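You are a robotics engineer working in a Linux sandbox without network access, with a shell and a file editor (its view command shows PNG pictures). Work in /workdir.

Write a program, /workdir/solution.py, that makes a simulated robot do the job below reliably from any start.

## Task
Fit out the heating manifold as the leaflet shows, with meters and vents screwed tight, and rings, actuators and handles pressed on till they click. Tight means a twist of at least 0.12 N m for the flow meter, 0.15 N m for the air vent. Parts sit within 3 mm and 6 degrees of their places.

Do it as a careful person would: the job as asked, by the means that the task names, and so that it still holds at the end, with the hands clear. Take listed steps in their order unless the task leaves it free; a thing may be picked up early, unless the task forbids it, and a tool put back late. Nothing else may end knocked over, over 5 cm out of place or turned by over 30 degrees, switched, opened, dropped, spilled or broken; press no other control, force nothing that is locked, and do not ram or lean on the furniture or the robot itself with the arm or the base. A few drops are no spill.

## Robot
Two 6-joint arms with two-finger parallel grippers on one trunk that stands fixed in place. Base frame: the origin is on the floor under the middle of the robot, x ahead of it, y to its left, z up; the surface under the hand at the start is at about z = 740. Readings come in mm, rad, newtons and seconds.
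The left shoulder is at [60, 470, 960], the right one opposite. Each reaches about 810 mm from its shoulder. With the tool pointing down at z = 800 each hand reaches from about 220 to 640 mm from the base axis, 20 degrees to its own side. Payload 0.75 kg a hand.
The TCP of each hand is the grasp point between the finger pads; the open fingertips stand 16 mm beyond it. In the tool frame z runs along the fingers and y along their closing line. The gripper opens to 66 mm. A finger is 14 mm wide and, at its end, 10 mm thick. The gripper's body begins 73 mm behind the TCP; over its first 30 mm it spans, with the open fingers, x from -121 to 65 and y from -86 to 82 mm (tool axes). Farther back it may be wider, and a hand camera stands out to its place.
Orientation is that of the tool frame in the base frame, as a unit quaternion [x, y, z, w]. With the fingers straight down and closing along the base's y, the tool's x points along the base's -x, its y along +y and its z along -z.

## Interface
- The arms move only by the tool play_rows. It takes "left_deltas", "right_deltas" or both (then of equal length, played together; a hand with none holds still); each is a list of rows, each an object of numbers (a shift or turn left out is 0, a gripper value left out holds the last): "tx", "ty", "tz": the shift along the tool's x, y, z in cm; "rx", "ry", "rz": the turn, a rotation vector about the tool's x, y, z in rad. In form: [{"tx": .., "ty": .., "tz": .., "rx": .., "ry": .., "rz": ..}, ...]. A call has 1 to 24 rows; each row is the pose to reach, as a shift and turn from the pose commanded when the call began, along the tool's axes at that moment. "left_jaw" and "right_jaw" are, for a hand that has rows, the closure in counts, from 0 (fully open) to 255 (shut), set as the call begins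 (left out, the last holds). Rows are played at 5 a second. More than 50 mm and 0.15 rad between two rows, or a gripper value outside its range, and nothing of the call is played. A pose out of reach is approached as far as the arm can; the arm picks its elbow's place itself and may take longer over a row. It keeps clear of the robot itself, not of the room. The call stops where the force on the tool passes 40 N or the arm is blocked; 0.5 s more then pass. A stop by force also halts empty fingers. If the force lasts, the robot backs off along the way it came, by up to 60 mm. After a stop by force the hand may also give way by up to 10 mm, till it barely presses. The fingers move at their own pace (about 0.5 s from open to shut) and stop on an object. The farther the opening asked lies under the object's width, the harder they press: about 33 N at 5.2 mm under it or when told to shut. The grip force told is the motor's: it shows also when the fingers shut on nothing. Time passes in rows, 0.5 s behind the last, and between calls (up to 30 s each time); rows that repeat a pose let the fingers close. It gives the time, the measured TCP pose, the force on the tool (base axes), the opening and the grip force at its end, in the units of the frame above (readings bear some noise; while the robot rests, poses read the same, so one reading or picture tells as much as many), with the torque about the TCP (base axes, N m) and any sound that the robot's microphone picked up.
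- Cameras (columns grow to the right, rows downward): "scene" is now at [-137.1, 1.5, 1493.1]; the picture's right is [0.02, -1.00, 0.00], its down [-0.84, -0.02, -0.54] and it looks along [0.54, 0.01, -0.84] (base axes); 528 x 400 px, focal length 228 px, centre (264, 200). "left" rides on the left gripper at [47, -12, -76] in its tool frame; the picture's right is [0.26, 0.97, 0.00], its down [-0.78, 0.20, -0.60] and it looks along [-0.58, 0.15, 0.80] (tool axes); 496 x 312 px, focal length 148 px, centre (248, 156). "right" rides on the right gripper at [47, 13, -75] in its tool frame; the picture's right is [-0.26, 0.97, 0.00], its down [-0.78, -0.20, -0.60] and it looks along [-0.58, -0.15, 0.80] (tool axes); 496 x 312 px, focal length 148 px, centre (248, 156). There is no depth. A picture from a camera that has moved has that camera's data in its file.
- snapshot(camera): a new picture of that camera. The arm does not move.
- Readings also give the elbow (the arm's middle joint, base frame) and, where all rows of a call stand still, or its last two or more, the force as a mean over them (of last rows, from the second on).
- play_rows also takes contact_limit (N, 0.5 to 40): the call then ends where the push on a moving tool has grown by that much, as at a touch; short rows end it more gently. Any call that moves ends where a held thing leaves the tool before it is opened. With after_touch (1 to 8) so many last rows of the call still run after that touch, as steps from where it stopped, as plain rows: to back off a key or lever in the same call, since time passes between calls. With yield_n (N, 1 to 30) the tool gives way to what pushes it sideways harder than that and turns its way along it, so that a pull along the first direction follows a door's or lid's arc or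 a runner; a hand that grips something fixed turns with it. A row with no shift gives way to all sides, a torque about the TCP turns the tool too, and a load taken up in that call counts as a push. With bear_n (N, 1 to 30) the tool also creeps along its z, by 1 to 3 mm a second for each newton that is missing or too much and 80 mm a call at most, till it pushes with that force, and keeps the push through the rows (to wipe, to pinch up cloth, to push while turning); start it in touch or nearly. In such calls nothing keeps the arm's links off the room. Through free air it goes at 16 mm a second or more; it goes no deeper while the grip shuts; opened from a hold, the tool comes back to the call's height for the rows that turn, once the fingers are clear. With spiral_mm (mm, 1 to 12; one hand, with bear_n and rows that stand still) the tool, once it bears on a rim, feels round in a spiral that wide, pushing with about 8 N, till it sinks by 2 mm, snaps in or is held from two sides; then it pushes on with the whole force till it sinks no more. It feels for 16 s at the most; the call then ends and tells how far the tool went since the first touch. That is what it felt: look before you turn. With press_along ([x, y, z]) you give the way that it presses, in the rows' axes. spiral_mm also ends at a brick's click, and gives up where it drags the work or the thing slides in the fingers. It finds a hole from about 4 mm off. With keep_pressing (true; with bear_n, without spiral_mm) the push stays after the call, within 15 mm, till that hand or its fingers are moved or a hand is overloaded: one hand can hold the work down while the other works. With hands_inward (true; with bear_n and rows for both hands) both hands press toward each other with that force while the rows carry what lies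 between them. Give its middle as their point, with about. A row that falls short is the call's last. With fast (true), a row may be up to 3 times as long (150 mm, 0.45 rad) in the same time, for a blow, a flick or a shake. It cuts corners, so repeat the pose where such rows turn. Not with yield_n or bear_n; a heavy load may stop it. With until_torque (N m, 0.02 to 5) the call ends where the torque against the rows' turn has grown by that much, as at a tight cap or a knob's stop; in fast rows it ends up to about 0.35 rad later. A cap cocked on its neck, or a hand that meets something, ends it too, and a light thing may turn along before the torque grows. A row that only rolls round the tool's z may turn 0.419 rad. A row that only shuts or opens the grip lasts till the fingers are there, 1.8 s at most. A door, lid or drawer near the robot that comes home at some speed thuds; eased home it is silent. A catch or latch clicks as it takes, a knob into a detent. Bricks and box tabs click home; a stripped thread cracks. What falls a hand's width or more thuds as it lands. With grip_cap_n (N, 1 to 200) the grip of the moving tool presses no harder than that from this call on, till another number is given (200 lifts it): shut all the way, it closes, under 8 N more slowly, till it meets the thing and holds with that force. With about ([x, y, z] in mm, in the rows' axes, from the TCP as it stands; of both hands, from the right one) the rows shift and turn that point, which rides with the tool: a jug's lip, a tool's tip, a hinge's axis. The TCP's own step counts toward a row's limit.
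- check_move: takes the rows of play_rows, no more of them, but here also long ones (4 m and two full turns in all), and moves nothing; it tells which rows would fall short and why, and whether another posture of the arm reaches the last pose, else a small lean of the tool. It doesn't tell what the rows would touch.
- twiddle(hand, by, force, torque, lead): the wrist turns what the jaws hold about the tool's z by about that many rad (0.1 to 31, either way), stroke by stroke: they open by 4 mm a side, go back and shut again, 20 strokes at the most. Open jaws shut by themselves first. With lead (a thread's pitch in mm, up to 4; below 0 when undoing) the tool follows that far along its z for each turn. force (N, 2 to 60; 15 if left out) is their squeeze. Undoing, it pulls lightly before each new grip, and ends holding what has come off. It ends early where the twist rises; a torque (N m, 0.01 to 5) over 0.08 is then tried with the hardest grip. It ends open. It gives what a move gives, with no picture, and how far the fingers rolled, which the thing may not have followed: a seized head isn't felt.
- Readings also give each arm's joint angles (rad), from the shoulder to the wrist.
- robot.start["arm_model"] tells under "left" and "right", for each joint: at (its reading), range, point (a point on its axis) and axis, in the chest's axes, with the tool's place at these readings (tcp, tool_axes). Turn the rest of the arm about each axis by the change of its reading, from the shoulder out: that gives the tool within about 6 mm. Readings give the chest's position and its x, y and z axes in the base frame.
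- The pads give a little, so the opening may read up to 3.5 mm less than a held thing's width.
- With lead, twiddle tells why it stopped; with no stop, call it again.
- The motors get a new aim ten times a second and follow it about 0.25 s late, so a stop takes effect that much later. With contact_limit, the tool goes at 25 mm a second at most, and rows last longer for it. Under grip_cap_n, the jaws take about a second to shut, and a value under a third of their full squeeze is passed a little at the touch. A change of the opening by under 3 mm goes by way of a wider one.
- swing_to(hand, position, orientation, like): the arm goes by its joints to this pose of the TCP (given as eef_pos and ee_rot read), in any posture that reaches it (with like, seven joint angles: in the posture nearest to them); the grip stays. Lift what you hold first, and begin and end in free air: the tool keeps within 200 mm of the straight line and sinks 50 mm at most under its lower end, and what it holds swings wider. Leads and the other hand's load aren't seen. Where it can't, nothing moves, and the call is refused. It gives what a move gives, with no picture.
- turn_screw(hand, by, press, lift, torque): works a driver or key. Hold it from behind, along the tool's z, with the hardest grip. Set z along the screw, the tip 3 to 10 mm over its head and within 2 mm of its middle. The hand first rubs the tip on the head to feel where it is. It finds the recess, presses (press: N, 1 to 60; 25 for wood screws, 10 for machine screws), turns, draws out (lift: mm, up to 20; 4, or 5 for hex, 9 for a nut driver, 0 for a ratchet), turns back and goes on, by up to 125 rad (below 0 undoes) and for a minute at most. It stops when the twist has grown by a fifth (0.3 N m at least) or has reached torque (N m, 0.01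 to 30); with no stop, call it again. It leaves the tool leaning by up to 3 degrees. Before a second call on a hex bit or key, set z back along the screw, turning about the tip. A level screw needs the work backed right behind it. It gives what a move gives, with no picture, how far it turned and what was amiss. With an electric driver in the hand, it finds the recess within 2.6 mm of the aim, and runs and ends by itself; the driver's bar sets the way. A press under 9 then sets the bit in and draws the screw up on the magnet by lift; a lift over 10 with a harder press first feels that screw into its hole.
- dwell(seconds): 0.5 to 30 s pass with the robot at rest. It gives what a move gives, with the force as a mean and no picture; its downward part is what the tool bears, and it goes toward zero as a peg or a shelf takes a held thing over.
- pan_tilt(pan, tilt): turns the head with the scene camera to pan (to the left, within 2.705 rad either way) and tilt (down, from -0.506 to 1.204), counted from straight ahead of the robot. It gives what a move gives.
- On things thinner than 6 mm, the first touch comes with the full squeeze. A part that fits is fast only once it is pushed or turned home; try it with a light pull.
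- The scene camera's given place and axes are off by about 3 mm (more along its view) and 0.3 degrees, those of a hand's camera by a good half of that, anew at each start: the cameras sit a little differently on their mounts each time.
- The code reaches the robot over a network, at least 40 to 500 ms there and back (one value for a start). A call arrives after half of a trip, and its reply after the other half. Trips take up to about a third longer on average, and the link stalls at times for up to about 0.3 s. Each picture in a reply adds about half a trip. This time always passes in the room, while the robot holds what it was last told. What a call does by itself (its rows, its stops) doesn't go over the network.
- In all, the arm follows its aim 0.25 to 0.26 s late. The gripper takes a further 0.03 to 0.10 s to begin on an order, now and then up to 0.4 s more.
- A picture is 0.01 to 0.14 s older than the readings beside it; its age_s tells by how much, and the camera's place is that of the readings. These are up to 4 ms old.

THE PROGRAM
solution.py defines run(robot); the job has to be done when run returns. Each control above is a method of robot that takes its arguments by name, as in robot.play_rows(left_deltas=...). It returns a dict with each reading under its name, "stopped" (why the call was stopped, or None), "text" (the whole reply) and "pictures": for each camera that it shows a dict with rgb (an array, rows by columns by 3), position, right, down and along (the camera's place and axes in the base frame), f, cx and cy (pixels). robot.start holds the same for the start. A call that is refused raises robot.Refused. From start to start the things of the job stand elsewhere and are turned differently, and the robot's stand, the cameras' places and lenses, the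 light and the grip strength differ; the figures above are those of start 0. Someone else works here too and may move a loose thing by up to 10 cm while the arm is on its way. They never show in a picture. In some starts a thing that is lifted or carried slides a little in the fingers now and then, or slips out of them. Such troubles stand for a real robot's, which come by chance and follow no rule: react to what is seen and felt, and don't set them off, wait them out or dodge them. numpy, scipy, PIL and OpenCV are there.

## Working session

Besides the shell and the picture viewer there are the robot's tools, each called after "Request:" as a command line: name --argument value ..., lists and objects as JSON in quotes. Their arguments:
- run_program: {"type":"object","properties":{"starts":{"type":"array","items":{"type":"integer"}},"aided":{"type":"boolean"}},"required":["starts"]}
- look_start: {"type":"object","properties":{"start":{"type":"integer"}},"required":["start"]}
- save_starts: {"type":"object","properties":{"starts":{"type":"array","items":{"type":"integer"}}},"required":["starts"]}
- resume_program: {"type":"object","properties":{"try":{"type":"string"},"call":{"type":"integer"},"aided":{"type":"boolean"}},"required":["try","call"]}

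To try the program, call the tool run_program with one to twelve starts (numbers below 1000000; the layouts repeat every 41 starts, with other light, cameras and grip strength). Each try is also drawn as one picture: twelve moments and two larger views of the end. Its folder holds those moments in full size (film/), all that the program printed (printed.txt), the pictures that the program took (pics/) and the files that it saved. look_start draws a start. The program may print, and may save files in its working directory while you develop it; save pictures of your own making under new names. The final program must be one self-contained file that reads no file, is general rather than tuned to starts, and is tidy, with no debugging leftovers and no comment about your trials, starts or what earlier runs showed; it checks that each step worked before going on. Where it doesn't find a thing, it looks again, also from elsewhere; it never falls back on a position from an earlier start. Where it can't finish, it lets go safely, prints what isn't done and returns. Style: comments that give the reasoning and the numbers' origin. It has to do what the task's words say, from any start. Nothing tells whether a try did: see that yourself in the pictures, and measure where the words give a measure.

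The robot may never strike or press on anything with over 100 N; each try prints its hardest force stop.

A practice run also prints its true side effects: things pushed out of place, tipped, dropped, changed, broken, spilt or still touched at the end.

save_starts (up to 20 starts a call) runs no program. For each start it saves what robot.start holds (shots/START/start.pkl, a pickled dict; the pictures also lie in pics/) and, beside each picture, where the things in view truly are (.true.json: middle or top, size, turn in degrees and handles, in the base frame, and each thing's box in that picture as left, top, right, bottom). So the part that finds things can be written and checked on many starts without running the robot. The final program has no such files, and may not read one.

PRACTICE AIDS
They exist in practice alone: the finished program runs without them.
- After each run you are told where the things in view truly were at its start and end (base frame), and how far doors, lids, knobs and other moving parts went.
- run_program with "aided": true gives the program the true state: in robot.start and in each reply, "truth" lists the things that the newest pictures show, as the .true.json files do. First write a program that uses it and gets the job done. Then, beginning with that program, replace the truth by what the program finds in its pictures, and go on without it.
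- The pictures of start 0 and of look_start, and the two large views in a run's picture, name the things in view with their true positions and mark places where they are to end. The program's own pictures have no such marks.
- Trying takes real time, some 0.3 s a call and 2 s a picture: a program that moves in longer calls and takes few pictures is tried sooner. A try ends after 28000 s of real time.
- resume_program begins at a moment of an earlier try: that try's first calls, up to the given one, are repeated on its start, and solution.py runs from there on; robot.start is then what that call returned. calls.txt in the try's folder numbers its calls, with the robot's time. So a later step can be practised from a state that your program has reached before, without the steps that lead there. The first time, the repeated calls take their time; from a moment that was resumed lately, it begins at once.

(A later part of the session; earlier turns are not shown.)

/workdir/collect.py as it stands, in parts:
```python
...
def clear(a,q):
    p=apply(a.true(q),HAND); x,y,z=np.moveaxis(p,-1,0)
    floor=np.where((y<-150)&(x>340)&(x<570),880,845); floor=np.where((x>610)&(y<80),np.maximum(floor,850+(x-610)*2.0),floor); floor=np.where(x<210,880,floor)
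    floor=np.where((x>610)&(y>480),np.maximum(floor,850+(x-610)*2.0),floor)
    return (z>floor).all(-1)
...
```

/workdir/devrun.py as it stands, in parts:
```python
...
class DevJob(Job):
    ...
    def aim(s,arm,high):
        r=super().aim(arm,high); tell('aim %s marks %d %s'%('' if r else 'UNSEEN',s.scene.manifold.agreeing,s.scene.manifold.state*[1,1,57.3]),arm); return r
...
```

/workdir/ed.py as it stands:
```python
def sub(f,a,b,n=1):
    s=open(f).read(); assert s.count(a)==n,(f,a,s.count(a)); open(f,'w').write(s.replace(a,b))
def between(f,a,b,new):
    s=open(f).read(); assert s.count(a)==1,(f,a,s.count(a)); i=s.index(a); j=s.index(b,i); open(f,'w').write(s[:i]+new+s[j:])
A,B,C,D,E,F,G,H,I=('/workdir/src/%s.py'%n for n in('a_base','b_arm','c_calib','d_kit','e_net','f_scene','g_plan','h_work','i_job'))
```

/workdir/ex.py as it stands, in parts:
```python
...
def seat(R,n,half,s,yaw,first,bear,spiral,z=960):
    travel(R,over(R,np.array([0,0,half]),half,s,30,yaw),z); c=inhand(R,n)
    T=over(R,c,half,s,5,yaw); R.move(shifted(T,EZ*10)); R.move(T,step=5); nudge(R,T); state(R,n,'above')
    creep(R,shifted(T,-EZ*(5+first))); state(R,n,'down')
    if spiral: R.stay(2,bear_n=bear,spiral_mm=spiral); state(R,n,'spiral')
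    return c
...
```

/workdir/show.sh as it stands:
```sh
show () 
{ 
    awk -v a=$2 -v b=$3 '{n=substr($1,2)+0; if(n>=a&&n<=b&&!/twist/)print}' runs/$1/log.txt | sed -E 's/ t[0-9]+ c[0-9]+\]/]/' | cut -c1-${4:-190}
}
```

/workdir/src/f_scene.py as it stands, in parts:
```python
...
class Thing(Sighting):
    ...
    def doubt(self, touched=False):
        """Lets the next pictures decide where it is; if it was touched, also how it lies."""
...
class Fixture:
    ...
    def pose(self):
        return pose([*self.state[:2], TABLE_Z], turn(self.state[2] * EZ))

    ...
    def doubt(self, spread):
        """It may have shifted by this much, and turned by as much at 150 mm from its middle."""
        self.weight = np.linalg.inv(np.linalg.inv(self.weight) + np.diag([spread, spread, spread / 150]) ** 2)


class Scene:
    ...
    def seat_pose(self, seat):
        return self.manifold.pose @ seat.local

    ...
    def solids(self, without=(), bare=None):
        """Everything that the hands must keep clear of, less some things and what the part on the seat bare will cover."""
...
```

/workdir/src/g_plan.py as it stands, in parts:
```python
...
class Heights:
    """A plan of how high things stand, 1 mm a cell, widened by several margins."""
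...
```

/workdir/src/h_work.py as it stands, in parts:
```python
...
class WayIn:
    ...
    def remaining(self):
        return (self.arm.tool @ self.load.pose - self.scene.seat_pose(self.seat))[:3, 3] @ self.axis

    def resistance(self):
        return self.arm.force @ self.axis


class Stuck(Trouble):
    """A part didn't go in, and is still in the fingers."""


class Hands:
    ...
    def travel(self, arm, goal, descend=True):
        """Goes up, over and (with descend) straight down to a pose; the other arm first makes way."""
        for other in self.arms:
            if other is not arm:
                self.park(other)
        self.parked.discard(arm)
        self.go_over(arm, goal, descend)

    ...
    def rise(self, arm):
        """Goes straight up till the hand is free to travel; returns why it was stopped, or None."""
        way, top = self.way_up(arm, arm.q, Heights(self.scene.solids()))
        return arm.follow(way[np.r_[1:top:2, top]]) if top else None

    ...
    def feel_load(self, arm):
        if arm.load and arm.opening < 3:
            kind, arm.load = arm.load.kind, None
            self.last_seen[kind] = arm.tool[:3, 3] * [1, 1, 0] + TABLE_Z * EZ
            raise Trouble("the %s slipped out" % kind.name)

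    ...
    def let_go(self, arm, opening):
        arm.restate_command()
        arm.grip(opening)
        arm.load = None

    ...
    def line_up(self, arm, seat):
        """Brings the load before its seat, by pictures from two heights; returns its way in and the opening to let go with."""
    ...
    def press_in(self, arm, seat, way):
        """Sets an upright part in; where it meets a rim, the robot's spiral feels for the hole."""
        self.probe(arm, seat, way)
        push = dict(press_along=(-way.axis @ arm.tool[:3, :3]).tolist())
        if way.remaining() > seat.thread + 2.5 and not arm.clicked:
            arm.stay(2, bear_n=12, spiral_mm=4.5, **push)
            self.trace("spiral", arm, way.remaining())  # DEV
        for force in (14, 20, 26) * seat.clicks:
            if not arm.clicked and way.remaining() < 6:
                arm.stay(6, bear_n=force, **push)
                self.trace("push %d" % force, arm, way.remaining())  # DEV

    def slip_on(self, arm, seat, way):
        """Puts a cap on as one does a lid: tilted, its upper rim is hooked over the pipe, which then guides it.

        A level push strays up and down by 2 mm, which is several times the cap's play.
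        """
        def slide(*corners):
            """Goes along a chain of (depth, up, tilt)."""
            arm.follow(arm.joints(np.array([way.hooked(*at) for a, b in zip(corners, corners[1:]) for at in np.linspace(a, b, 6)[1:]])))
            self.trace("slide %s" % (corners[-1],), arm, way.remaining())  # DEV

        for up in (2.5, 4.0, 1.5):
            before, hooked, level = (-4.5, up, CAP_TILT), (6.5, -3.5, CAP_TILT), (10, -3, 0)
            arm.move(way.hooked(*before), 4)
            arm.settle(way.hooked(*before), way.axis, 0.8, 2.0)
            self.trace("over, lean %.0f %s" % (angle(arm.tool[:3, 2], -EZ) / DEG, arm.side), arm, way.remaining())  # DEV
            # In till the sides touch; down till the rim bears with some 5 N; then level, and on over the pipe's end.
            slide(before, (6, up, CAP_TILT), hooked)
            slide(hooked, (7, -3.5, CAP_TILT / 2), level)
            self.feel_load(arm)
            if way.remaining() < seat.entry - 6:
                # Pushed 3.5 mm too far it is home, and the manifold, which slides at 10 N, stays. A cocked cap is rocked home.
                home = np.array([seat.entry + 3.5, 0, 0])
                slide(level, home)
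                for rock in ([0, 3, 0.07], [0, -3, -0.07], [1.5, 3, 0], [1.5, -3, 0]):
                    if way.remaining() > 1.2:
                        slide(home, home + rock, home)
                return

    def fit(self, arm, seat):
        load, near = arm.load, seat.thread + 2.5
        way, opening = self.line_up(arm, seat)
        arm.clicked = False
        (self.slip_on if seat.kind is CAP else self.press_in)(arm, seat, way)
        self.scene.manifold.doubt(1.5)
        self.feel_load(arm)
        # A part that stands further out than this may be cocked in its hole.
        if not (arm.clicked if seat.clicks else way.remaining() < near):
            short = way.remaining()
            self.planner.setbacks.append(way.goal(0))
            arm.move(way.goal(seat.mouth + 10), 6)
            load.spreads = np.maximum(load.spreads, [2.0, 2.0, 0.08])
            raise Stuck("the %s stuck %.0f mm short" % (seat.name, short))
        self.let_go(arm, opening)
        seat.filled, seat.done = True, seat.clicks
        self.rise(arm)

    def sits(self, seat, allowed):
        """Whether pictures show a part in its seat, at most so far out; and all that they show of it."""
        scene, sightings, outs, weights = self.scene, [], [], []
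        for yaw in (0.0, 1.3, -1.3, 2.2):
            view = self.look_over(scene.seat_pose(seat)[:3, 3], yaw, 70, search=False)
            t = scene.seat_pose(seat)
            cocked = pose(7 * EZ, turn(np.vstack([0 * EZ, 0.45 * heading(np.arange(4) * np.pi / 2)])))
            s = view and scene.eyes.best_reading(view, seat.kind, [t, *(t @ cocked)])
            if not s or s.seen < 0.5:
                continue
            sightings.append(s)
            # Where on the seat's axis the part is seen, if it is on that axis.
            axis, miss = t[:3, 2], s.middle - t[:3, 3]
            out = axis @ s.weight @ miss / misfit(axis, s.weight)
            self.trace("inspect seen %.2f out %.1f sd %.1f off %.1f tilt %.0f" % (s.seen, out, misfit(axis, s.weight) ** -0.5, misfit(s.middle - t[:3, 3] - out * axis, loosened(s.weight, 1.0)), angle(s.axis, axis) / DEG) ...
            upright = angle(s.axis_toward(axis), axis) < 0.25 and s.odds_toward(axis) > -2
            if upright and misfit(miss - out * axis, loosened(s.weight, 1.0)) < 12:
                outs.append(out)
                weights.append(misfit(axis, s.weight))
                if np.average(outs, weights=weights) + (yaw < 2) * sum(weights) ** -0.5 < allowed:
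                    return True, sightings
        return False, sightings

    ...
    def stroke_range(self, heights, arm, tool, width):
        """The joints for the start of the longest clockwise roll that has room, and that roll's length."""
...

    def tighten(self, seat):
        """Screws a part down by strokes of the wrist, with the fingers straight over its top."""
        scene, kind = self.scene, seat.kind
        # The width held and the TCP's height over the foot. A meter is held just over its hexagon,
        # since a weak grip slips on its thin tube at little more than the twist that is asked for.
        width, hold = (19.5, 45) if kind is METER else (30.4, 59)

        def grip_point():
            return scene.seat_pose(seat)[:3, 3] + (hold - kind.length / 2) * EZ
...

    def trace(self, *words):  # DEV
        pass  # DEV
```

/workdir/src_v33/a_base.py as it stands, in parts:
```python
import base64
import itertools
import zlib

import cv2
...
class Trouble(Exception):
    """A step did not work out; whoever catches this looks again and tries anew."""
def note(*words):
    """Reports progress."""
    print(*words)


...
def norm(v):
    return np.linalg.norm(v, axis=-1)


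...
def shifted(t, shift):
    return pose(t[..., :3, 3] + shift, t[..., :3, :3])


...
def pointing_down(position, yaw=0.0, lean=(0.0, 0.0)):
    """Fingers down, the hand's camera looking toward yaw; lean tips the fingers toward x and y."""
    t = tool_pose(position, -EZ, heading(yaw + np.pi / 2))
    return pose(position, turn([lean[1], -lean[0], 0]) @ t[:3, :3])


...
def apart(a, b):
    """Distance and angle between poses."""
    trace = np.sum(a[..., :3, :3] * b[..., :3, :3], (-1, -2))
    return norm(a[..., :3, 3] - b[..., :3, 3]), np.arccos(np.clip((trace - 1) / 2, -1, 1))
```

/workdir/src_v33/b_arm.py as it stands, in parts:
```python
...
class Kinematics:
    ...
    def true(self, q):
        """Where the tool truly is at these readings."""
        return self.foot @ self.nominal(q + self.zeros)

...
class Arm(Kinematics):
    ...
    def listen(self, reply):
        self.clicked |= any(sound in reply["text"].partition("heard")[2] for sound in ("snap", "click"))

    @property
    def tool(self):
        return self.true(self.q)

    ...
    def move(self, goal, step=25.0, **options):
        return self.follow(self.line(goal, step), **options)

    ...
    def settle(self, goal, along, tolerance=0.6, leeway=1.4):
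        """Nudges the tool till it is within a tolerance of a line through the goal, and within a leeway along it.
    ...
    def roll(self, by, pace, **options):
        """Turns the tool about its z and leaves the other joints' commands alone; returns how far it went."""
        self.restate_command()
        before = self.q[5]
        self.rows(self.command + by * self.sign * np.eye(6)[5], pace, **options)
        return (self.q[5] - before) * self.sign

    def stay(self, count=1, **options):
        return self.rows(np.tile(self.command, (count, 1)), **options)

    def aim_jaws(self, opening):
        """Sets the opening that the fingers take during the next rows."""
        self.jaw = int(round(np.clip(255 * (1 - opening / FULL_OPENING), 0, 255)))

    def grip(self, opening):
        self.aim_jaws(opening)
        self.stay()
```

```bash
cd /workdir; cat src/c_calib.py src/d_kit.py
```

```text
from b_arm import *  # DEV

# ---------------------------------------------------------------- calibration on the table's cloth
#
# The readings are off by some mm and degrees, anew at each start. The cloth is flat and mottled, so
# two pictures of the same spot tell how far their cameras are off against each other. Some thousand
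# such pairs fix each arm's joint zeros, foot and camera mount.

PLAN_CORNER = np.array([880.0, 700.0])     # far left corner of the plan view
PLAN_SHAPE = (480, 940)
PLAN_STEP = 1.5                            # mm a pixel
PATCH = 14                                 # half a patch's side, in plan pixels


def cloth_mask(rgb):
    """Pixels of the cloth, which stays green under any of the room's colour casts."""
    r, g, b = cv2.split(cv2.GaussianBlur(rgb.astype(np.float32), (0, 0), 0.8) + 1)
    green = (g > 1.08 * r) & (g < 2.4 * r) & (g > 0.95 * b) & (g < 1.8 * b) & (g > 30) & (g < 250)
    return cv2.erode(green.astype(np.uint8), np.ones((5, 5))).astype(np.float32)


def plan_points(cells):
    """Table points at (row, column) cells of the plan view."""
    xy = PLAN_CORNER - PLAN_STEP * np.asarray(cells)
    return np.concatenate([xy, np.full_like(xy[..., :1], TABLE_Z)], -1)


def cloth_plan(view):
    """The cloth's mottle as seen from straight above, and where the picture shows it."""
    points = plan_points(np.moveaxis(np.indices(PLAN_SHAPE), 0, -1))
    mask = cloth_mask(view.rgb)
    light = np.log(view.rgb.sum(2, dtype=np.float32) + 3)
    plan = cv2.remap(np.dstack([light * mask, mask]), view.project(points)[0].astype(np.float32), None, cv2.INTER_CUBIC)
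    # The mottle is 2 to 7 mm in size; shadows are coarser, the camera's grain is finer.
    fine, coarse = (cv2.GaussianBlur(plan, (0, 0), mm / PLAN_STEP) for mm in (2, 7))
    mottle = fine[..., 0] / np.maximum(fine[..., 1], 1e-3) - coarse[..., 0] / np.maximum(coarse[..., 1], 1e-3)
    seen = (plan[..., 1] > 0.95) & (norm(points[..., :2] - view.eye[:2]) < 1.6 * (view.eye[2] - TABLE_Z))
    return np.clip(mottle, -0.04, 0.04) * seen, cv2.blur(seen.astype(np.float32), (2 * PATCH + 1,) * 2)


def cloth_matches(views, search):
    """Rows of (view, other view, pixel, other pixel) that show the same spot of cloth."""
    plans = [cloth_plan(view) for view in views]
    reach, found = PATCH + search, []
    for i, (mottle, cover) in enumerate(plans):
        for r, c in np.argwhere(cover[reach:-reach:20, reach:-reach:20] > 0.8) * 20 + reach:
            patch = mottle[r - PATCH:r + PATCH + 1, c - PATCH:c + PATCH + 1]
            others = [j % len(views) for j in range(i + 1, i + len(views)) if plans[j % len(views)][1][r, c] > 0.6]
            for j in others[::len(others) // 5 + 1]:
                score = cv2.matchTemplate(plans[j][0][r - reach:r + reach + 1, c - reach:c + reach + 1],
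                                          patch, cv2.TM_CCORR_NORMED)
                _, best, _, (u, v) = cv2.minMaxLoc(score)
                if best > 0.55 and 0 < min(u, v) and max(u, v) < 2 * search:
                    cell = [r - search + v + peak_offset(score[v - 1:v + 2, u]),
                            c - search + u + peak_offset(score[v, u - 1:u + 2])]
                    found.append([i, j, *views[i].project(plan_points([r, c]))[0],
                                  *views[j].project(plan_points(cell))[0]])
    return np.array(found).reshape(-1, 6)


def peak_offset(three):
    """Where a parabola through three samples has its top."""
    return (three[2] - three[0]) / max(2 * (2 * three[1] - three[0] - three[2]), 1e-6)


def calibrate(arms, views):
    """Fits the arms' unknowns to the pictures; returns the number of agreeing pairs and their median miss."""
    size = len(CALIBRATION_SPREAD)
    q = np.array([v.q for v in views])
    owner = np.array([arms.index(v.arm) for v in views])
    x = np.concatenate([arm.unknowns / CALIBRATION_SPREAD for arm in arms])
    for search, scales in ((32, (8.0, 2.0)), (8, (1.0,)), (4, (0.7,))):
        matches = cloth_matches(views, search)
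        if len(matches) < 200:
            return 0, np.inf
        matches = matches[::len(matches) // 4000 + 1]
        index = matches[:, :2].astype(int)
        xy = (matches[:, 2:].reshape(-1, 2, 2) - views[0].centre) / np.array([v.f for v in views])[index][..., None]
        rays = np.concatenate([xy, np.ones_like(xy[..., :1])], -1)[..., None]

        def misses(x):
            cameras = np.empty((len(views), 4, 4))
            for k, arm in enumerate(arms):
                arm.calibrate(x[k * size:(k + 1) * size] * CALIBRATION_SPREAD)
                cameras[owner == k] = arm.camera(q[owner == k])
            eye, ray = cameras[index, :3, 3], (cameras[index, :3, :3] @ rays)[..., 0]
            spot = eye[..., :2] + ray[..., :2] * (TABLE_Z - eye[..., 2:]) / ray[..., 2:]
            return spot[:, 0] - spot[:, 1]

        for scale in np.repeat(scales, 3):
            # Reweighting sheds false matches. Pairs share their pictures' errors, so they count for
            # about a tenth of what their number would say.
            weight = 0.3 / scale / np.sqrt(1 + (norm(misses(x)) / scale) ** 2)[:, None] ** 2
            x = least_squares(lambda x: np.concatenate([(misses(x) * weight).ravel(), x]), x, max_nfev=2).x
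        miss = norm(misses(x))
        for view in views:
            view.place()
    return int(np.sum(miss < 2)), float(np.median(miss))


def cloth_edge(views):
    """The x at which the cloth, and so the table, begins."""
    points = plan_points(np.moveaxis(np.indices(PLAN_SHAPE), 0, -1)[:, 300:600:10])
    cloth = sum(cv2.remap(cloth_mask(view.rgb), view.project(points)[0].astype(np.float32), None, cv2.INTER_NEAREST)
                * (norm(points - view.eye) < 400) for view in views)
    covered = np.mean(cloth > 1, 1) > 0.4
    return points[np.flatnonzero(covered)[-1], 0, 0] if covered.any() else points[-1, 0, 0]
from c_calib import *  # DEV

# ---------------------------------------------------------------- the kit's shapes
#
# All sizes were measured in the hand cameras' pictures. A solid is the 32 corners of a prism.

def post(radius, low, high, at=(0.0, 0.0)):
    """An upright cylinder."""
    rim = radius * heading(np.arange(16) * np.pi / 8) + [*at, 0]
    return np.vstack([rim + low * EZ, rim + high * EZ])


def block(xs, ys, zs):
    """A box between two x, two y and two z."""
    return np.tile([[x, y, z] for x in xs for y in ys for z in zs], (4, 1)).astype(float)


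class Kind:
    """A kind of loose part. Its frame sits at its middle, z from foot to top, y along a handle's wings.

    stack: its sections as (radius, from, to), measured from the foot; for a handle, half its
    thickness and half its span take the radius' place.
    holds: heights above the foot at which the fingers may take it, the best first.
    rests: tilts (degrees) at which it stays on a table, each with how little use that is for fitting it.
    """

    def __init__(self, index, name, stack, holds, rests):
        self.index, self.name, self.holds, self.rests = index, name, holds, rests
        self.winged = len(stack[0]) == 4
        self.length = max(section[-1] for section in stack)
        self.stack = np.array(stack, float)
        self.stack[:, -2:] -= self.length / 2
        self.solids = np.array([block((-s[0], s[0]), (-s[1], s[1]), s[2:]) if self.winged else post(*s)
                                for s in self.stack])
        self.points = np.unique(self.solids.reshape(-1, 3), axis=0)
        self.radius = norm(self.points[:, :2]).max()
        steps = 2 if self.winged else 36
        self.symmetries = pose(np.zeros(3), turn(np.arange(steps)[:, None] * 2 * np.pi / steps * EZ))

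    def lowest(self, rotation):
        """How far its lowest point lies under its middle."""
        return -(rotation[..., 2, :] @ self.points.T).min(-1)

    def contains(self, points, margin):
        """Which points, given in its frame, lie in it or within a margin of it."""
        x, y, z = np.asarray(points).T
        return np.any([(np.maximum(abs(x) - s[0], abs(y) - s[1]) if self.winged else np.hypot(x, y) - s[0]) < margin
                       for s in self.stack] & (z > self.stack[:, -2:-1] - margin) & (z < self.stack[:, -1:] + margin), 0)


HANDLE_STACK = [(6.5, 7.5, 0, 17), (4, 26, 7, 21)]
METER = Kind(0, "flow meter", [(9.5, 0, 13.5), (13, 13.5, 21), (9.75, 21, 36), (7, 36, 72)], (48, 56, 66, 30, 17, 3), {0: 0, 95: 2})
RING = Kind(1, "lock ring", [(14.5, 0, 13)], (6.5, 9), {0: 0})
INSERT = Kind(2, "valve insert", [(9.3, 0, 13.5), (11.4, 13.5, 23), (5, 23, 31)], (17, 20), {0: 0, 81: 2, 147: 6})
ACTUATOR = Kind(3, "actuator", [(19.5, 0, 52.5)], (36, 24), {0: 0, 90: 2, 180: 4})
VENT = Kind(4, "air vent", [(7.75, 0, 12.5), (11, 12.5, 21), (15.2, 21, 59), (4.25, 59, 67)], (40, 52, 27), {0: 0.3, 87: 2})
THERMOMETER = Kind(5, "thermometer", [(4.25, 0, 21.5), (19, 21.5, 34)], (27, 30, 9), {0: 0.8, 56: 0.8, 90: 2, 180: 4})
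BLUE_HANDLE = Kind(6, "blue handle", HANDLE_STACK, (12, 8, 16), {0: 0, 90: 2, 180: 4})
RED_HANDLE = Kind(7, "red handle", HANDLE_STACK, (12, 8, 16), {0: 0, 90: 2, 180: 4})
CAP = Kind(8, "inlet cap", [(19, 0, 20)], (10, 13), {0: 0, 90: 0.5, 180: 4})
KINDS = [METER, RING, INSERT, ACTUATOR, VENT, THERMOMETER, BLUE_HANDLE, RED_HANDLE, CAP]

# What else the nets know, numbered on from the kinds: the tops of the manifold's ports, wells and
# stems, its two ends, the board's sleeves, small packs, and a foot corner of a standing leaflet.
PORT, WELL, STEM, INLET, PLUG, SLEEVE, PACK, CORNER = range(9, 17)
CLASSES = 17

# The manifold's frame lies on the table under the middle ports. x runs along the bars, away from
# the inlets; the blue bar lies at y = -48 and z = 60, the red one at y = 48 and z = 80.
BLUE_BAR, RED_BAR = BARS = np.array([[0, -48.0, 60], [0, 48.0, 80]])
LOOPS = (50, 0, -50)

# Each bar's features as (class, place along the bar, top above its axis, radius).
BAR_FEATURES = ([(PORT, x, 34, 14.5) for x in LOOPS] + [(PORT, 100, 34, 12), (WELL, -100, 42, 9),
                (STEM, -153, 41, 4), (INLET, -194, 0, 0), (PLUG, 127, 0, 0)])
MANIFOLD_MARKS = [(mark, bar + [x, 0, top]) for bar in BARS for mark, x, top, _ in BAR_FEATURES]
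MANIFOLD_SOLIDS = np.array(
    [post(radius, 0, bar[2] + top, (x, bar[1])) for bar in BARS for _, x, top, radius in BAR_FEATURES if radius]
    + [post(9, 0, bar[2] + 32, (-153, bar[1])) for bar in BARS]
    + [block(xs, bar[1] + np.array([-r, r]), (0, bar[2] + r)) for bar in BARS
       for xs, r in (((-194, -177), 16.5), ((-177, 130), 21))]
    + [block((x - 14, x + 14), (-96, 96), (0, 7)) for x in (-85, 85)])

# The kit's board has its frame on the table under its middle. Sleeves as (x, y, radius, top).
BOARD_HALF = np.array([132.5, 170.0])
BOARD_HEIGHT = 14.0
SLEEVES = ([(x, y, 13.5, 30) for x in (36, -32) for y in (134, 76.5, 19)]
           + [(104, y, 12, 30) for y in (-76, -139.5)] + [(36, y, 8.5, 37) for y in (-55, -129)])
BOARD_MARKS = [(SLEEVE, pose([x, y, top])) for x, y, _, top in SLEEVES]
BOARD_SOLIDS = np.array([block(*np.outer(BOARD_HALF, [-1, 1]), (0, BOARD_HEIGHT))]
                        + [post(radius, 0, top, (x, y)) for x, y, radius, top in SLEEVES])

# A leaflet is a tent card, 420 wide, 193 deep and 265 high: here a stair that encloses it, with x
# along its foot from a corner and y toward its back.
LEAFLET_SOLIDS = np.array([block((-5, 425), (96.5 * z / 265 - 14, 200), (0, z + 8)) for z in np.linspace(20, 265, 13)])

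TRUNK_FRONT = 130.0


class Seat:
    """A part's place on the manifold.

    middle: where the part's middle ends up. entry: the length over which it slides in a close fit.
    guide: the length before that over which it passes loosely over something.
    thread: the last part of the entry, which is covered by screwing. torque: what counts as tight.
    """

    def __init__(self, kind, bar, along, height, entry, guide=0.0, clicks=False, thread=0.0, torque=0.0):
        self.kind, self.entry, self.mouth = kind, entry, entry + guide
        self.clicks, self.thread, self.torque = clicks, thread, torque
        self.name = "%s on the %s bar at %d" % (kind.name, "red" if bar[1] > 0 else "blue", along)
        self.middle = bar + [along, 0, height]
        # Caps point out of the inlets; the others stand upright, handles in line with their bar.
        self.local = pose(self.middle, turn(-np.pi / 2 * EY if kind is CAP else np.pi / 2 * EZ))
        self.filled = False      # a part sits here
        self.done = False        # ... and is known to be home, clicked in or screwed tight
        self.turned = 0.0        # how far it has been screwed in


def leaflet_steps():
    """The seats in the leaflet's order."""
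    return ([Seat(METER, RED_BAR, x, 56, 14, thread=5, torque=0.12) for x in LOOPS]
            + [Seat(RING, RED_BAR, x, 48, 14.5, guide=36, clicks=True) for x in LOOPS]
            + [Seat(INSERT, BLUE_BAR, x, 36, 13.5) for x in LOOPS]
            + [Seat(ACTUATOR, BLUE_BAR, x, 52, 9, guide=17, clicks=True) for x in LOOPS]
            + [Seat(VENT, bar, 100, 54, 13.5, thread=4, torque=0.15) for bar in BARS[::-1]]
            + [Seat(THERMOMETER, bar, -100, 38, 21) for bar in BARS[::-1]]
            + [Seat(kind, bar, -153, 41, 10.5, clicks=True) for kind, bar in zip((BLUE_HANDLE, RED_HANDLE), BARS)]
            + [Seat(CAP, bar, -187.5, 0, 16.5) for bar in BARS[::-1]])
```

```bash
cd /workdir; grep -ho "heard.*" runs/03[0-3]_*/calls.log runs/02[7-9]_*/calls.log | cut -c1-60| sort | uniq -c | sort -rn | head -12; sed -n 516,530p runs/031_start140/calls.log | cut -c1-230; . ./show.sh; show 031_start140 505 560 170; grep twist runs/031_start135/log.txt | awk '{print $1,$6,$7,$8,$9,$10,$11,$12}' | sed -n 1,75p
```

```text
     78 heard: snap
     14 heard: snap stopped in row 2 (right hand): it sank and bears
      8 heard: snap stops so far: 1, the hardest at 45 N
      6 heard: thud
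      5 heard: thud, thud
      3 heard: snap stopped in row 2 (left hand): it sank and bears 
      2 heard: snap stops so far: 1, the hardest at 50 N stopped in 
      1 heard: thud stopped in row 9 (left hand): the held thing lef
      1 heard: thud stopped in row 20 (right hand): the held thing l
      1 heard: thud stopped in row 12 (right hand): the held thing l
      1 heard: pop
516 938.4 play_rows {'right_deltas': 3, 'right_jaw': 255} 46.6 28.8 [329.6, 505.1, 1061.1] [498.3, -241.9, 932.8] [0.4, -0.2, 0.5] [1.0, 0.6, 0.6] 
517 939.6 play_rows {'right_deltas': 3, 'right_jaw': 255} 46.6 28.8 [329.4, 505.1, 1060.9] [498.7, -243.7, 930.3] [1.2, 0.1, 0.3] [-1.4, -0.8, -1.2] 
518 940.9 play_rows {'right_deltas': 3, 'right_jaw': 255} 46.6 28.8 [329.4, 505.1, 1060.9] [500.9, -242.6, 930.9] [0.8, -0.3, 0.7] [-2.8, -2.7, -0.8] 
519 942.6 play_rows {'right_deltas': 5, 'right_jaw': 255} 46.6 28.8 [329.4, 505.1, 1060.9] [500.2, -242.6, 924.1] [0.4, -0.2, 0.8] [0.6, 0.0, 0.4] 
520 945.1 play_rows {'right_deltas': 9, 'right_jaw': 255} 46.6 28.8 [329.4, 505.2, 1060.9] [499.7, -242.7, 888.2] [0.0, 0.0, -0.2] [0.6, 0.9, 0.8] 
521 947.0 play_rows {'right_deltas': 6, 'right_jaw': 255} 46.6 28.8 [329.3, 505.2, 1061.0] [500.1, -242.6, 879.4] [0.6, 0.3, -0.3] [1.2, 1.3, 1.8] 
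522 948.9 play_rows {'right_deltas': 6, 'right_jaw': 255, 'bear_n': 14, 'press_along': [-0.033934756212748114, 0.0006286888300102756, 0.9994238525626333]} 46.6 28.8 [329.3, 505.2, 1061.0] [500.2, -241.9, 877.8] [0.7, -0.9, 0.3] [-
523 949.8 swing_to {'hand': 'right'} 46.6 28.8 [329.3, 505.2, 1061.0] [499.9, -242.0, 878.1] [0.9, 0.4, 0.6] [-1.9, -0.4, -3.2] 
524 950.7 play_rows {'right_deltas': 1, 'right_jaw': 89} 46.6 42.4 [329.3, 505.2, 1061.0] [500.6, -241.6, 878.2] [-0.4, 0.9, 0.5] [2.0, 1.3, -0.3] heard: pop
525 952.6 play_rows {'right_deltas': 6, 'right_jaw': 89} 46.6 42.4 [329.3, 505.2, 1061.0] [499.2, -242.6, 948.5] [0.6, 0.0, 0.3] [-0.1, -0.5, -1.6] 
526 958.2 play_rows {'right_deltas': 16, 'right_jaw': 89} 46.6 42.4 [329.2, 505.3, 1061.1] [331.9, -493.8, 1058.9] [1.2, 0.1, -0.5] [1.7, -0.2, 0.5] 
527 963.5 play_rows {'left_deltas': 23, 'left_jaw': 0} 65.6 42.4 [383.2, 36.4, 856.7] [331.3, -493.9, 1058.7] [-3.5, 4.4, 0.1] [2.3, 0.3, 0.5] 
528 964.4 play_rows {'left_deltas': 1, 'left_jaw': 0} 65.6 42.4 [383.5, 36.0, 856.8] [331.2, -493.9, 1058.7] [-2.0, 1.8, -0.2] [1.9, -0.1, 0.4] 
529 None snapshot {'camera': 'left'}
530 967.2 play_rows {'left_deltas': 8, 'left_jaw': 0} 65.6 42.4 [383.7, 36.1, 805.7] [331.0, -493.9, 1058.5] [0.9, -0.8, 1.3] [0.8, -0.5, 0.6] 
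[508 p73]    aim  marks 7 [ 449.12 -295.    269.69] w 28.8 slid [ 0.9 -0.4] 2.0 true-est [ 2.9  0.5 -0.5] tilt 0 2
[510 p74]    aim  marks 5 [ 449.24 -294.96  269.68] w 28.8 slid [ 1.  -0.4] 1.9 true-est [ 3.3  1.1 -0.5] tilt 2 0
[518 p74]    over left 53.0 F [-3. -3. -1.] w 28.8 slid [ 1.  -0.4] 1.9 true-est [2.8 0.9 0. ] tilt 2 0
[519 p74]    stage 45 left 46.2 F [1. 0. 0.] w 28.8 slid [ 1.  -0.4] 1.9 true-est [ 3.5  0.8 -0.2] tilt 2 0
[520 p74]    stage 9 left 10.3 F [1. 1. 1.] w 28.8 slid [ 1.  -0.4] 1.9 true-est [ 3.1  1.1 -0.3] tilt 2 0
[521 p74]    stage 0 left 1.5 F [1. 1. 2.] w 28.8 slid [ 1.  -0.4] 1.9 true-est [ 2.8  1.  -0.5] tilt 2 0
[522 p74]    push 14 left -0.1 F [-6. -2. 16.] w 28.8 slid [ 1.  -0.4] 1.9 true-est [2.6 1.3 0.1] tilt 2 1
[522 p74]    release w 28.8 slid [ 1.  -0.4] 1.9 true-est [2.6 1.3 0.1] tilt 2 1
[525 p74] DONE lock ring on the red bar at -50 [2.5 1.3 0. ] 0
[525 p74] valve insert on the blue bar at 50: the left arm goes for the valve insert at [382.  42. 769.]
[540 p77]    release w 21.5 slid [-0.4  0.5] 1.5 true-est [4.4 3.5 0.8] tilt 2 0
[542 p77] valve insert on the blue bar at 50: the right arm goes for the valve insert at [348.   6. 770.]
[560 p80]    aim  marks 3 [ 448.82 -295.09  269.59] w 21.7 slid [-1.2  0.5] 0.0 true-est [2.4 0.3 0.2] tilt 1 0
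[128 2.69 0.06 None 20.5 (-179.0, 880.0) 
[132 5.37 0.06 None 20.2 (28.0, 879.0) 
[136 8.06 0.09 None 20.2 (-124.0, 879.0) 
[140 10.74 0.07 None 19.6 (84.0, 878.0) 
[144 13.43 0.07 None 20.2 (-69.0, 877.0) 
[148 16.11 0.09 None 19.9 (138.0, 877.0) 
[152 18.79 0.09 None 20.2 (-14.0, 876.0) 
[156 19.21 -0.14 STOP 19.6 (-28.0, 876.0) 
[158 19.31 0.21 None 20.1 (-31.0, 876.0) 
[159 19.43 0.19 None 19.6 (-32.0, 876.0) 
[160 19.56 0.11 None 20.0 (-32.0, 876.0) 
[161 19.67 0.21 None 20.0 (-32.0, 876.0) 
[162 19.79 0.17 None 20.0 (-32.0, 876.0) 
[166 19.9 0.18 None 20.0 (-32.0, 876.0) 
[167 20.01 0.2 None 20.5 (-33.0, 876.0) 
[168 20.14 0.14 None 19.6 (-32.0, 876.0) 
[169 20.26 0.14 None 19.7 (-32.0, 876.0) 
[170 20.37 0.24 None 20.3 (-33.0, 876.0) 
[171 20.5 0.12 None 19.9 (-32.0, 876.0) 
[175 20.61 0.17 None 20.0 (-32.0, 876.0) 
[176 20.72 0.2 None 19.7 (-33.0, 876.0) 
[177 20.85 0.14 None 20.2 (-33.0, 876.0) 
[178 20.96 0.19 None 19.9 (-33.0, 876.0) 
[179 21.08 0.22 None 20.0 (-33.0, 876.0) 
[180 21.21 0.19 None 19.1 (-33.0, 876.0) 
[184 21.31 0.21 None 20.2 (-33.0, 876.0) 
[185 21.43 0.19 None 19.8 (-33.0, 876.0) 
[186 21.56 0.12 None 19.3 (-33.0, 876.0) 
[187 21.67 0.18 None 19.9 (-33.0, 876.0) 
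[188 21.79 0.23 None 20.1 (-33.0, 876.0) 
[189 21.91 0.16 None 19.5 (-33.0, 876.0) 
[205 22.04 -0.16 STOP 19.9 (-33.0, 876.0) 
[207 22.15 0.19 None 19.9 (-34.0, 876.0) 
[208 22.26 0.16 None 20.6 (-34.0, 876.0) 
[209 22.39 0.18 None 19.8 (-34.0, 876.0) 
[210 22.51 0.25 None 20.2 (-34.0, 876.0) 
[211 22.62 0.23 None 20.0 (-34.0, 876.0) 
[215 22.73 0.19 None 20.3 (-34.0, 876.0) 
[216 22.85 0.19 None 19.8 (-34.0, 876.0) 
[217 22.97 0.16 None 20.1 (-34.0, 876.0) 
[218 23.09 0.16 None 20.1 (-34.0, 876.0) 
[219 23.21 0.24 None 20.2 (-34.0, 876.0) 
[220 23.33 0.18 None 20.1 (-34.0, 876.0) 
[277 2.69 0.06 None 19.5 (138.0, 880.0) 
[281 5.36 0.1 None 19.9 (-15.0, 879.0) 
[285 8.05 0.06 None 19.5 (-170.0, 879.0) 
[289 10.73 0.07 None 20.0 (37.0, 878.0) 
[293 13.41 0.1 None 20.0 (-117.0, 877.0) 
[297 16.09 0.08 None 19.7 (91.0, 877.0) 
[301 18.67 -0.24 STOP 20.4 (-57.0, 876.0) 
[303 18.78 0.22 None 20.4 (-61.0, 876.0) 
[307 18.87 0.22 None 20.4 (-64.0, 876.0) 
[308 18.99 0.19 None 19.9 (-64.0, 876.0) 
[309 19.11 0.23 None 20.2 (-64.0, 876.0) 
[310 19.23 0.27 None 19.9 (-68.0, 876.0) 
[311 19.35 0.25 None 20.3 (-68.0, 876.0) 
[312 19.47 0.2 None 20.3 (-68.0, 876.0) 
[316 19.56 0.24 None 20.1 (-68.0, 876.0) 
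[317 19.69 0.2 None 19.8 (-68.0, 876.0) 
[318 19.8 0.19 None 19.5 (-68.0, 876.0) 
[319 19.92 0.27 None 19.9 (-68.0, 876.0) 
[381 1.74 0.04 None 19.9 (148.0, 880.0) 
[385 3.47 0.08 None 19.8 (49.0, 880.0) 
[389 5.21 0.03 None 20.0 (-51.0, 879.0) 
[393 6.95 0.07 None 19.7 (-149.0, 879.0) 
[397 8.69 0.05 None 20.3 (127.0, 879.0) 
[401 10.42 0.1 None 20.1 (46.0, 878.0) 
[405 12.16 0.05 None 20.4 (-52.0, 878.0) 
[409 13.89 0.05 None 20.3 (-151.0, 877.0) 
[413 15.63 0.05 None 19.7 (109.0, 877.0) 
[417 17.37 0.07 None 20.0 (10.0, 877.0) 
[421 19.1 0.1 None 19.9 (-89.0, 876.0) 
[425 19.34 -0.21 STOP 19.8 (-100.0, 876.0) 
[427 19.44 0.27 None 20.3 (-104.0, 876.0) 
[428 19.56 0.27 None 20.1 (-109.0, 876.0) 
```

```bash
cd /workdir; cp -r src src_v34; cat > e34.py <<'E'
from ed import *
sub(A,'import itertools\n','import itertools\nimport re\n')
sub(B,'''        self.clicked |= any(sound in reply["text"].partition("heard")[2] for sound in ("snap", "click"))
''','''        """A catch snaps or clicks as it takes, and pops as it lets go."""
        for sound in re.findall(r"\\b(snap|click|pop)\\b", reply["text"].partition("heard")[2]):
            self.clicked = sound != "pop"
''')
sub(H,'''    def resistance(self):
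        return self.arm.force @ self.axis
''','''    def resistance(self):
        return self.arm.force @ self.axis

    def bear(self, rows, force, **options):
        self.arm.stay(rows, bear_n=force, press_along=(-self.axis @ self.arm.tool[:3, :3]).tolist(), **options)
''')
between(H,'''        push = dict(press_along=(-way.axis''','''    def slip_on(''','''        if way.remaining() > seat.thread + 2.5 and not arm.clicked:
            way.bear(2, 12, spiral_mm=4.5)
            self.trace("spiral", arm, way.remaining())  # DEV

    def click_home(self, arm, way):
        """Presses harder and harder till a click is heard; returns whether it was."""
        for force in (14, 20, 26):
            if not arm.clicked and way.remaining() < 6:
                way.bear(6, force)
                self.trace("push %d" % force, arm, way.remaining())  # DEV
        return arm.clicked

''')
between(H,'''    def fit(self, arm, seat):''','''    def sits(''','''    def fit(self, arm, seat):
        """Puts the load on its seat and lets go of it."""
        load = arm.load
        way, opening = self.line_up(arm, seat)
        arm.clicked = False
        (self.slip_on if seat.kind is CAP else self.press_in)(arm, seat, way)
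        self.scene.manifold.doubt(1.5)
        for _ in range(3):
            # A part that stands further out than this may be cocked in its hole.
            home = self.click_home(arm, way) if seat.clicks else way.remaining() < seat.thread + 2.5
            self.feel_load(arm)
            if not home:
                break
            self.let_go(arm, opening)
            if arm.clicked or not seat.clicks:
                seat.filled, seat.done = True, seat.clicks
                self.rise(arm)
                return
            # The catch has popped out again under the opening fingers.
            arm.grip(0)
            arm.load = load
        short = way.remaining()
        self.planner.setbacks.append(way.goal(0))
        arm.move(way.goal(seat.mouth + 10), 6)
        load.spreads = np.maximum(load.spreads, [2.0, 2.0, 0.08])
        raise Stuck("the %s stuck %.0f mm short" % (seat.name, short))

''')
between(H,'''    def tighten(self, seat):''','''    def trace(''','''    def take_hold(self, arm, goal, narrowest, widest):
        """Shuts the fingers on a screwed part and returns the pose at which that worked.

        The part gets wider toward its foot, so a wrong width tells whether the hand is too high or too low.
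        """
        for _ in range(4):
            if apart(arm.tool, goal)[0] > 2.4:
                arm.settle(goal, EZ)
            arm.grip(0)
            if narrowest < arm.opening < widest:
                return goal
            goal = pose(goal[:3, 3], goal[:3, :3])
            goal[2, 3] = arm.tool[2, 3] + (2.5 if arm.opening > narrowest else -2.5)
            arm.grip(widest + 6)
        raise Trouble("the fingers missed the part that is to be screwed in")

    def screw(self, seat, hold, narrowest, widest, last_resort):
        """Turns a part by strokes of the wrist, with the TCP so high over its foot; returns whether it got tight."""
        scene, kind, width = self.scene, seat.kind, narrowest + 3.5

        def grip_point():
            return scene.seat_pose(seat)[:3, 3] + (hold - kind.length / 2) * EZ

        arm = min(self.arms, key=lambda arm: norm(arm.shoulder - grip_point()))
        q, stroke = self.stroke_range(Heights(scene.solids(bare=seat)), arm, pointing_down(grip_point()), width)
        arm.aim_jaws(FULL_OPENING)
        self.travel(arm, arm.true(q), descend=False)
        self.aim(arm, False)
        goal = pose(grip_point(), arm.true(q)[:3, :3])
        above = shifted(goal, (kind.length + seat.thread + 3 + FINGER_TIP - hold) * EZ)
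        arm.grip(width + 8)
        arm.move(above)
        arm.settle(above, EZ, 1.0)
        if not arm.move(goal, 8):
            arm.settle(goal, EZ)
        # The wrist's own friction shows in the torque; the readings while the part is loose tell how much.
        loose, snug, limit = seat.idle_twists, [], seat.turned + 4.5 * 2 * np.pi

        def tight():
            """Readings scatter by 0.03 N m, so one has to be far over the mark, a few well over it, or many just over it."""
            return any(len(snug) >= least and np.mean(snug[-count:]) > factor * seat.torque
                       for least, count, factor in ((2, 1, 2.3), (4, 3, 1.6), (12, 8, 1.15)))

        while not tight() and seat.turned < limit and len(snug) < (20 if last_resort else 7):
            goal = self.take_hold(arm, goal, narrowest, widest)
            opening, left = max(width, arm.opening) + 8, stroke
            while not tight() and left > 0.05:
                # The thread has three turns; then the twist rises within half a rad, so that bit goes in short steps.
                if snug or seat.snug:
                    went = arm.roll(min(0.12, left), 0.13)
                else:
                    went = arm.roll(left, 0.3 if seat.turned + left < 17 else 0.12, until_torque=seat.torque)
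                twist = arm.moment[2] - np.median(loose)
                if arm.stopped or twist > 0.6 * seat.torque or seat.snug:
                    snug.append(max(twist, 0))
                elif len(snug) < 3 or max(twist, *snug[-2:]) < 0.6 * seat.torque:
                    loose.append(arm.moment[2])
                    snug.clear()
                else:
                    snug.append(twist)
                # Fingers that slip for long work their way off the part, so they take it anew after 0.6 rad.
                seat.turned, left = seat.turned + went, min(left - max(went, 0.05), 0.6 if snug else np.inf)
                note("twist", round(seat.turned, 2), round(arm.moment[2], 3), arm.stopped and "STOP", arm.reply[arm.side + "_finger_force"], arm.robot.yaw(kind, arm), arm.opening)  # DEV
            self.let_go(arm, opening)
            if not tight():
                arm.roll((q[5] - arm.q[5]) * arm.sign, 0.4)
        seat.snug = len(snug) >= 7
        scene.manifold.doubt(1.5)
        self.rise(arm)
        return tight()

    def tighten(self, seat):
        """Screws a part tight. A meter is spun by the round collar over its hexagon; where a weak grip slips on that, by the hexagon."""
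        seat.idle_twists, seat.snug = [0.06], False
        if not (self.screw(seat, 45, 16, 27, False) or self.screw(seat, 33.5, 21, 27, True) if seat.kind is METER
                else self.screw(seat, 59, 27, 35, True)):
            raise Trouble("the %s doesn't get tight" % seat.name)
        if seat.turned < 16 and not self.sits(seat, 2.6)[0]:
            raise Trouble("the %s got tight before its three turns" % seat.name)

''')
E
python e34.py; sleep 240; cat ml/b31.log ml/b33.log
```

```text
031_start134 (589, 550, 843) 73
031_start135 (257, 442, 751) 98
031_start136 (193, 358, 466) 83
032_start177 (103, 206, 260) 46
032_start178 (129, 258, 368) 56
033_start167 (232, 458, 723) 104
033_start168 (221, 432, 701) 98
```

```bash
cd /workdir; cat > e35.py <<'E'
from ed import *
sub(H,'''class Stuck(Trouble):''','''class Twist:
    """Tells from the wrist's torque whether a screwed part is tight.

    The wrist's own friction (about 0.06 N m) shows in the readings; those taken while the part is loose tell how much.
    """

    def __init__(self, torque):
        self.torque, self.loose, self.snug = torque, [0.06], []

    def take(self, reading, stopped):
        twist = reading - np.median(self.loose)
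        # Once the part has been snug for a while, a single low reading doesn't make it loose again.
        if stopped or max([twist] + self.snug[-2:] * (len(self.snug) >= 3)) > 0.6 * self.torque:
            self.snug.append(max(twist, 0))
        else:
            self.loose, self.snug = self.loose + [reading], []

    @property
    def tight(self):
        """Readings scatter by 0.03 N m, so one has to be far over the mark, a few well over it, or many just over it."""
        return any(len(self.snug) >= least and np.mean(self.snug[-count:]) > factor * self.torque
                   for least, count, factor in ((2, 1, 2.3), (4, 3, 1.6), (14, 8, 1.15)))


class Stuck(Trouble):''')
between(H,'''    def take_hold(self''','''    def trace(''','''    def take_hold(self, arm, goal, widths):
        """Shuts the fingers on a screwed part, to a width in a range; returns the pose at which that worked.

        The part gets wider toward its foot, so a wrong width tells whether the hand is too high or too low.
        """
        for _ in range(4):
            if apart(arm.tool, goal)[0] > 2.4:
                arm.settle(goal, EZ)
            arm.grip(0)
            if widths[0] < arm.opening < widths[1]:
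                return goal
            goal = shifted(goal, (arm.tool[2, 3] - goal[2, 3] + (2.5 if arm.opening > widths[0] else -2.5)) * EZ)
            arm.grip(widths[1] + 6)
        raise Trouble("the fingers missed the part that is to be screwed in")

    def screw(self, seat, twist, hold, widths, steps):
        """Turns a part by strokes of the wrist, with the TCP so high over its foot, till it is tight or has been snug for so many steps."""
        scene, kind, width = self.scene, seat.kind, widths[0] + 3.5

        def grip_point():
            return scene.seat_pose(seat)[:3, 3] + (hold - kind.length / 2) * EZ

        arm = min(self.arms, key=lambda arm: norm(arm.shoulder - grip_point()))
        q, stroke = self.stroke_range(Heights(scene.solids(bare=seat)), arm, pointing_down(grip_point()), width)
        arm.aim_jaws(FULL_OPENING)
        self.travel(arm, arm.true(q), descend=False)
        self.aim(arm, False)
        goal = pose(grip_point(), arm.true(q)[:3, :3])
        above = shifted(goal, (kind.length + seat.thread + 3 + FINGER_TIP - hold) * EZ)
        arm.grip(width + 8)
        arm.move(above)
        arm.settle(above, EZ, 1.0)
        if not arm.move(goal, 8):
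            arm.settle(goal, EZ)
        limit = seat.turned + 4.5 * 2 * np.pi
        while not twist.tight and seat.turned < limit and len(twist.snug) < steps:
            goal = self.take_hold(arm, goal, widths)
            opening, left = max(width, arm.opening) + 8, stroke
            while not twist.tight and left > 0.05:
                # The thread has three turns; then the twist rises within half a rad, so that bit goes in short steps.
                if twist.snug:
                    went = arm.roll(min(0.12, left), 0.13)
                else:
                    went = arm.roll(left, 0.3 if seat.turned + left < 17 else 0.12, until_torque=seat.torque)
                twist.take(arm.moment[2], arm.stopped)
                # Fingers that slip for long work their way off the part, so they take it anew after 0.6 rad.
                seat.turned, left = seat.turned + went, min(left - max(went, 0.05), 0.6 if twist.snug else np.inf)
                note("twist", round(seat.turned, 2), round(arm.moment[2], 3), arm.stopped and "STOP", arm.reply[arm.side + "_finger_force"], arm.robot.yaw(kind, arm), arm.opening)  # DEV
            self.let_go(arm, opening)
            if not twist.tight:
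                arm.roll((q[5] - arm.q[5]) * arm.sign, 0.4)
        scene.manifold.doubt(1.5)
        self.rise(arm)

    def tighten(self, seat):
        twist = Twist(seat.torque)
        # A meter is spun by the round collar over its hexagon. A weak grip slips on that at about the
        # twist that is asked for; then the fingertips go down to the hexagon itself.
        for hold, widths, steps in ((45, (16, 27), 7), (33.5, (21, 27), 27)) if seat.kind is METER else ((59, (27, 35), 20),):
            if not twist.tight:
                self.screw(seat, twist, hold, widths, steps)
        if not twist.tight:
            raise Trouble("the %s doesn't get tight" % seat.name)
        if seat.turned < 16 and not self.sits(seat, 2.6)[0]:
            raise Trouble("the %s got tight before its three turns" % seat.name)

''')
E
python e35.py; python -c "
import sys; sys.path.insert(0,'src'); import i_job"; grep -h twist runs/031_start135/log.txt | awk '{print $1,$6,$7,$8,$9,$10,$11,$12}' | tail -45 | tr '\n' ';'; cat stub_dev.py; ls -la ml/*.pkl | tail -20
```

```text
[220 23.33 0.18 None 20.1 (-34.0, 876.0) ;[277 2.69 0.06 None 19.5 (138.0, 880.0) ;[281 5.36 0.1 None 19.9 (-15.0, 879.0) ;[285 8.05 0.06 None 19.5 (-170.0, 879.0) ;[289 10.73 0.07 None 20.0 (37.0, 878.0) ;[293 13.41 0.1 None 20.0 (-117.0, 877.0) ;[297 16.09 0.08 None 19.7 (91.0, 877.0) ;[301 18.67 -0.24 STOP 20.4 (-57.0, 876.0) ;[303 18.78 0.22 None 20.4 (-61.0, 876.0) ;[307 18.87 0.22 None 20.4 (-64.0, 876.0) ;[308 18.99 0.19 None 19.9 (-64.0, 876.0) ;[309 19.11 0.23 None 20.2 (-64.0, 876.0) ;[310 19.23 0.27 None 19.9 (-68.0, 876.0) ;[311 19.35 0.25 None 20.3 (-68.0, 876.0) ;[312 19.47 0.2 None 20.3 (-68.0, 876.0) ;[316 19.56 0.24 None 20.1 (-68.0, 876.0) ;[317 19.69 0.2 None 19.8 (-68.0, 876.0) ;[318 19.8 0.19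 None 19.5 (-68.0, 876.0) ;[319 19.92 0.27 None 19.9 (-68.0, 876.0) ;[381 1.74 0.04 None 19.9 (148.0, 880.0) ;[385 3.47 0.08 None 19.8 (49.0, 880.0) ;[389 5.21 0.03 None 20.0 (-51.0, 879.0) ;[393 6.95 0.07 None 19.7 (-149.0, 879.0) ;[397 8.69 0.05 None 20.3 (127.0, 879.0) ;[401 10.42 0.1 None 20.1 (46.0, 878.0) ;[405 12.16 0.05 None 20.4 (-52.0, 878.0) ;[409 13.89 0.05 None 20.3 (-151.0, 877.0) ;[413 15.63 0.05 None 19.7 (109.0, 877.0) ;[417 17.37 0.07 None 20.0 (10.0, 877.0) ;[421 19.1 0.1 None 19.9 (-89.0, 876.0) ;[425 19.34 -0.21 STOP 19.8 (-100.0, 876.0) ;[427 19.44 0.27 None 20.3 (-104.0, 876.0) ;[428 19.56 0.27 None 20.1 (-109.0, 876.0) ;[429 19.68 0.3 None 20.0 (-113.0, 876.0) ;[1052 2.69 0.06 None 19.8 (-21.0, 877.0) ;[1056 5.37 0.07 None 19.9 (-174.0, 877.0) ;[1060 8.06 0.06 None 20.2 (32.0, 876.0) ;[1064 10.73 0.1 None 20.5 (-121.0, 876.0) ;[1068 13.41 0.09 None 20.0 (85.0, 875.0) ;[1072 16.1 0.08 None 20.3 (-69.0, 874.0) ;[1076 18.65 -0.25 STOP 20.4 (146.0, 874.0) ;[1078 18.75 0.21 None 20.2 (141.0, 874.0) ;[1082 18.84 0.31 None 20.4 (140.0, 874.0) ;[1083 18.97 0.32 None 20.6 (135.0, 874.0) ;[1084 19.09 0.42 None 20.0 (132.0, 874.0) ;import sys; sys.path.insert(0,'/workdir')
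from devrun import go
def run(robot): go(robot,limit=2400)
-rw-r--r-- 1 agent agent 1011645 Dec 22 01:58 ml/D.pkl
-rw-r--r-- 1 agent agent 1011645 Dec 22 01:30 ml/D_v1.pkl
-rw-r--r-- 1 agent agent 1785464 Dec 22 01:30 ml/F.pkl
-rw-r--r-- 1 agent agent 1785464 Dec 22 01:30 ml/F_v1.pkl
-rw-r--r-- 1 agent agent 1011645 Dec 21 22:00 ml/d1.pkl
-rw-r--r-- 1 agent agent 1011645 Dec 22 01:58 ml/d2.pkl
-rw-r--r-- 1 agent agent 1785464 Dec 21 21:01 ml/f1.pkl
-rw-r--r-- 1 agent agent 1785464 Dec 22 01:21 ml/f2.pkl
-rw-r--r-- 1 agent agent 1785464 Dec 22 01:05 ml/f2tmp.pkl
-rw-r--r-- 1 agent agent 2786652 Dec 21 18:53 ml/masks.pkl
-rw-r--r-- 1 agent agent    7914 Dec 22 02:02 ml/signs.pkl
-rw-r--r-- 1 agent agent 1304075 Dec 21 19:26 ml/w1.pkl
```

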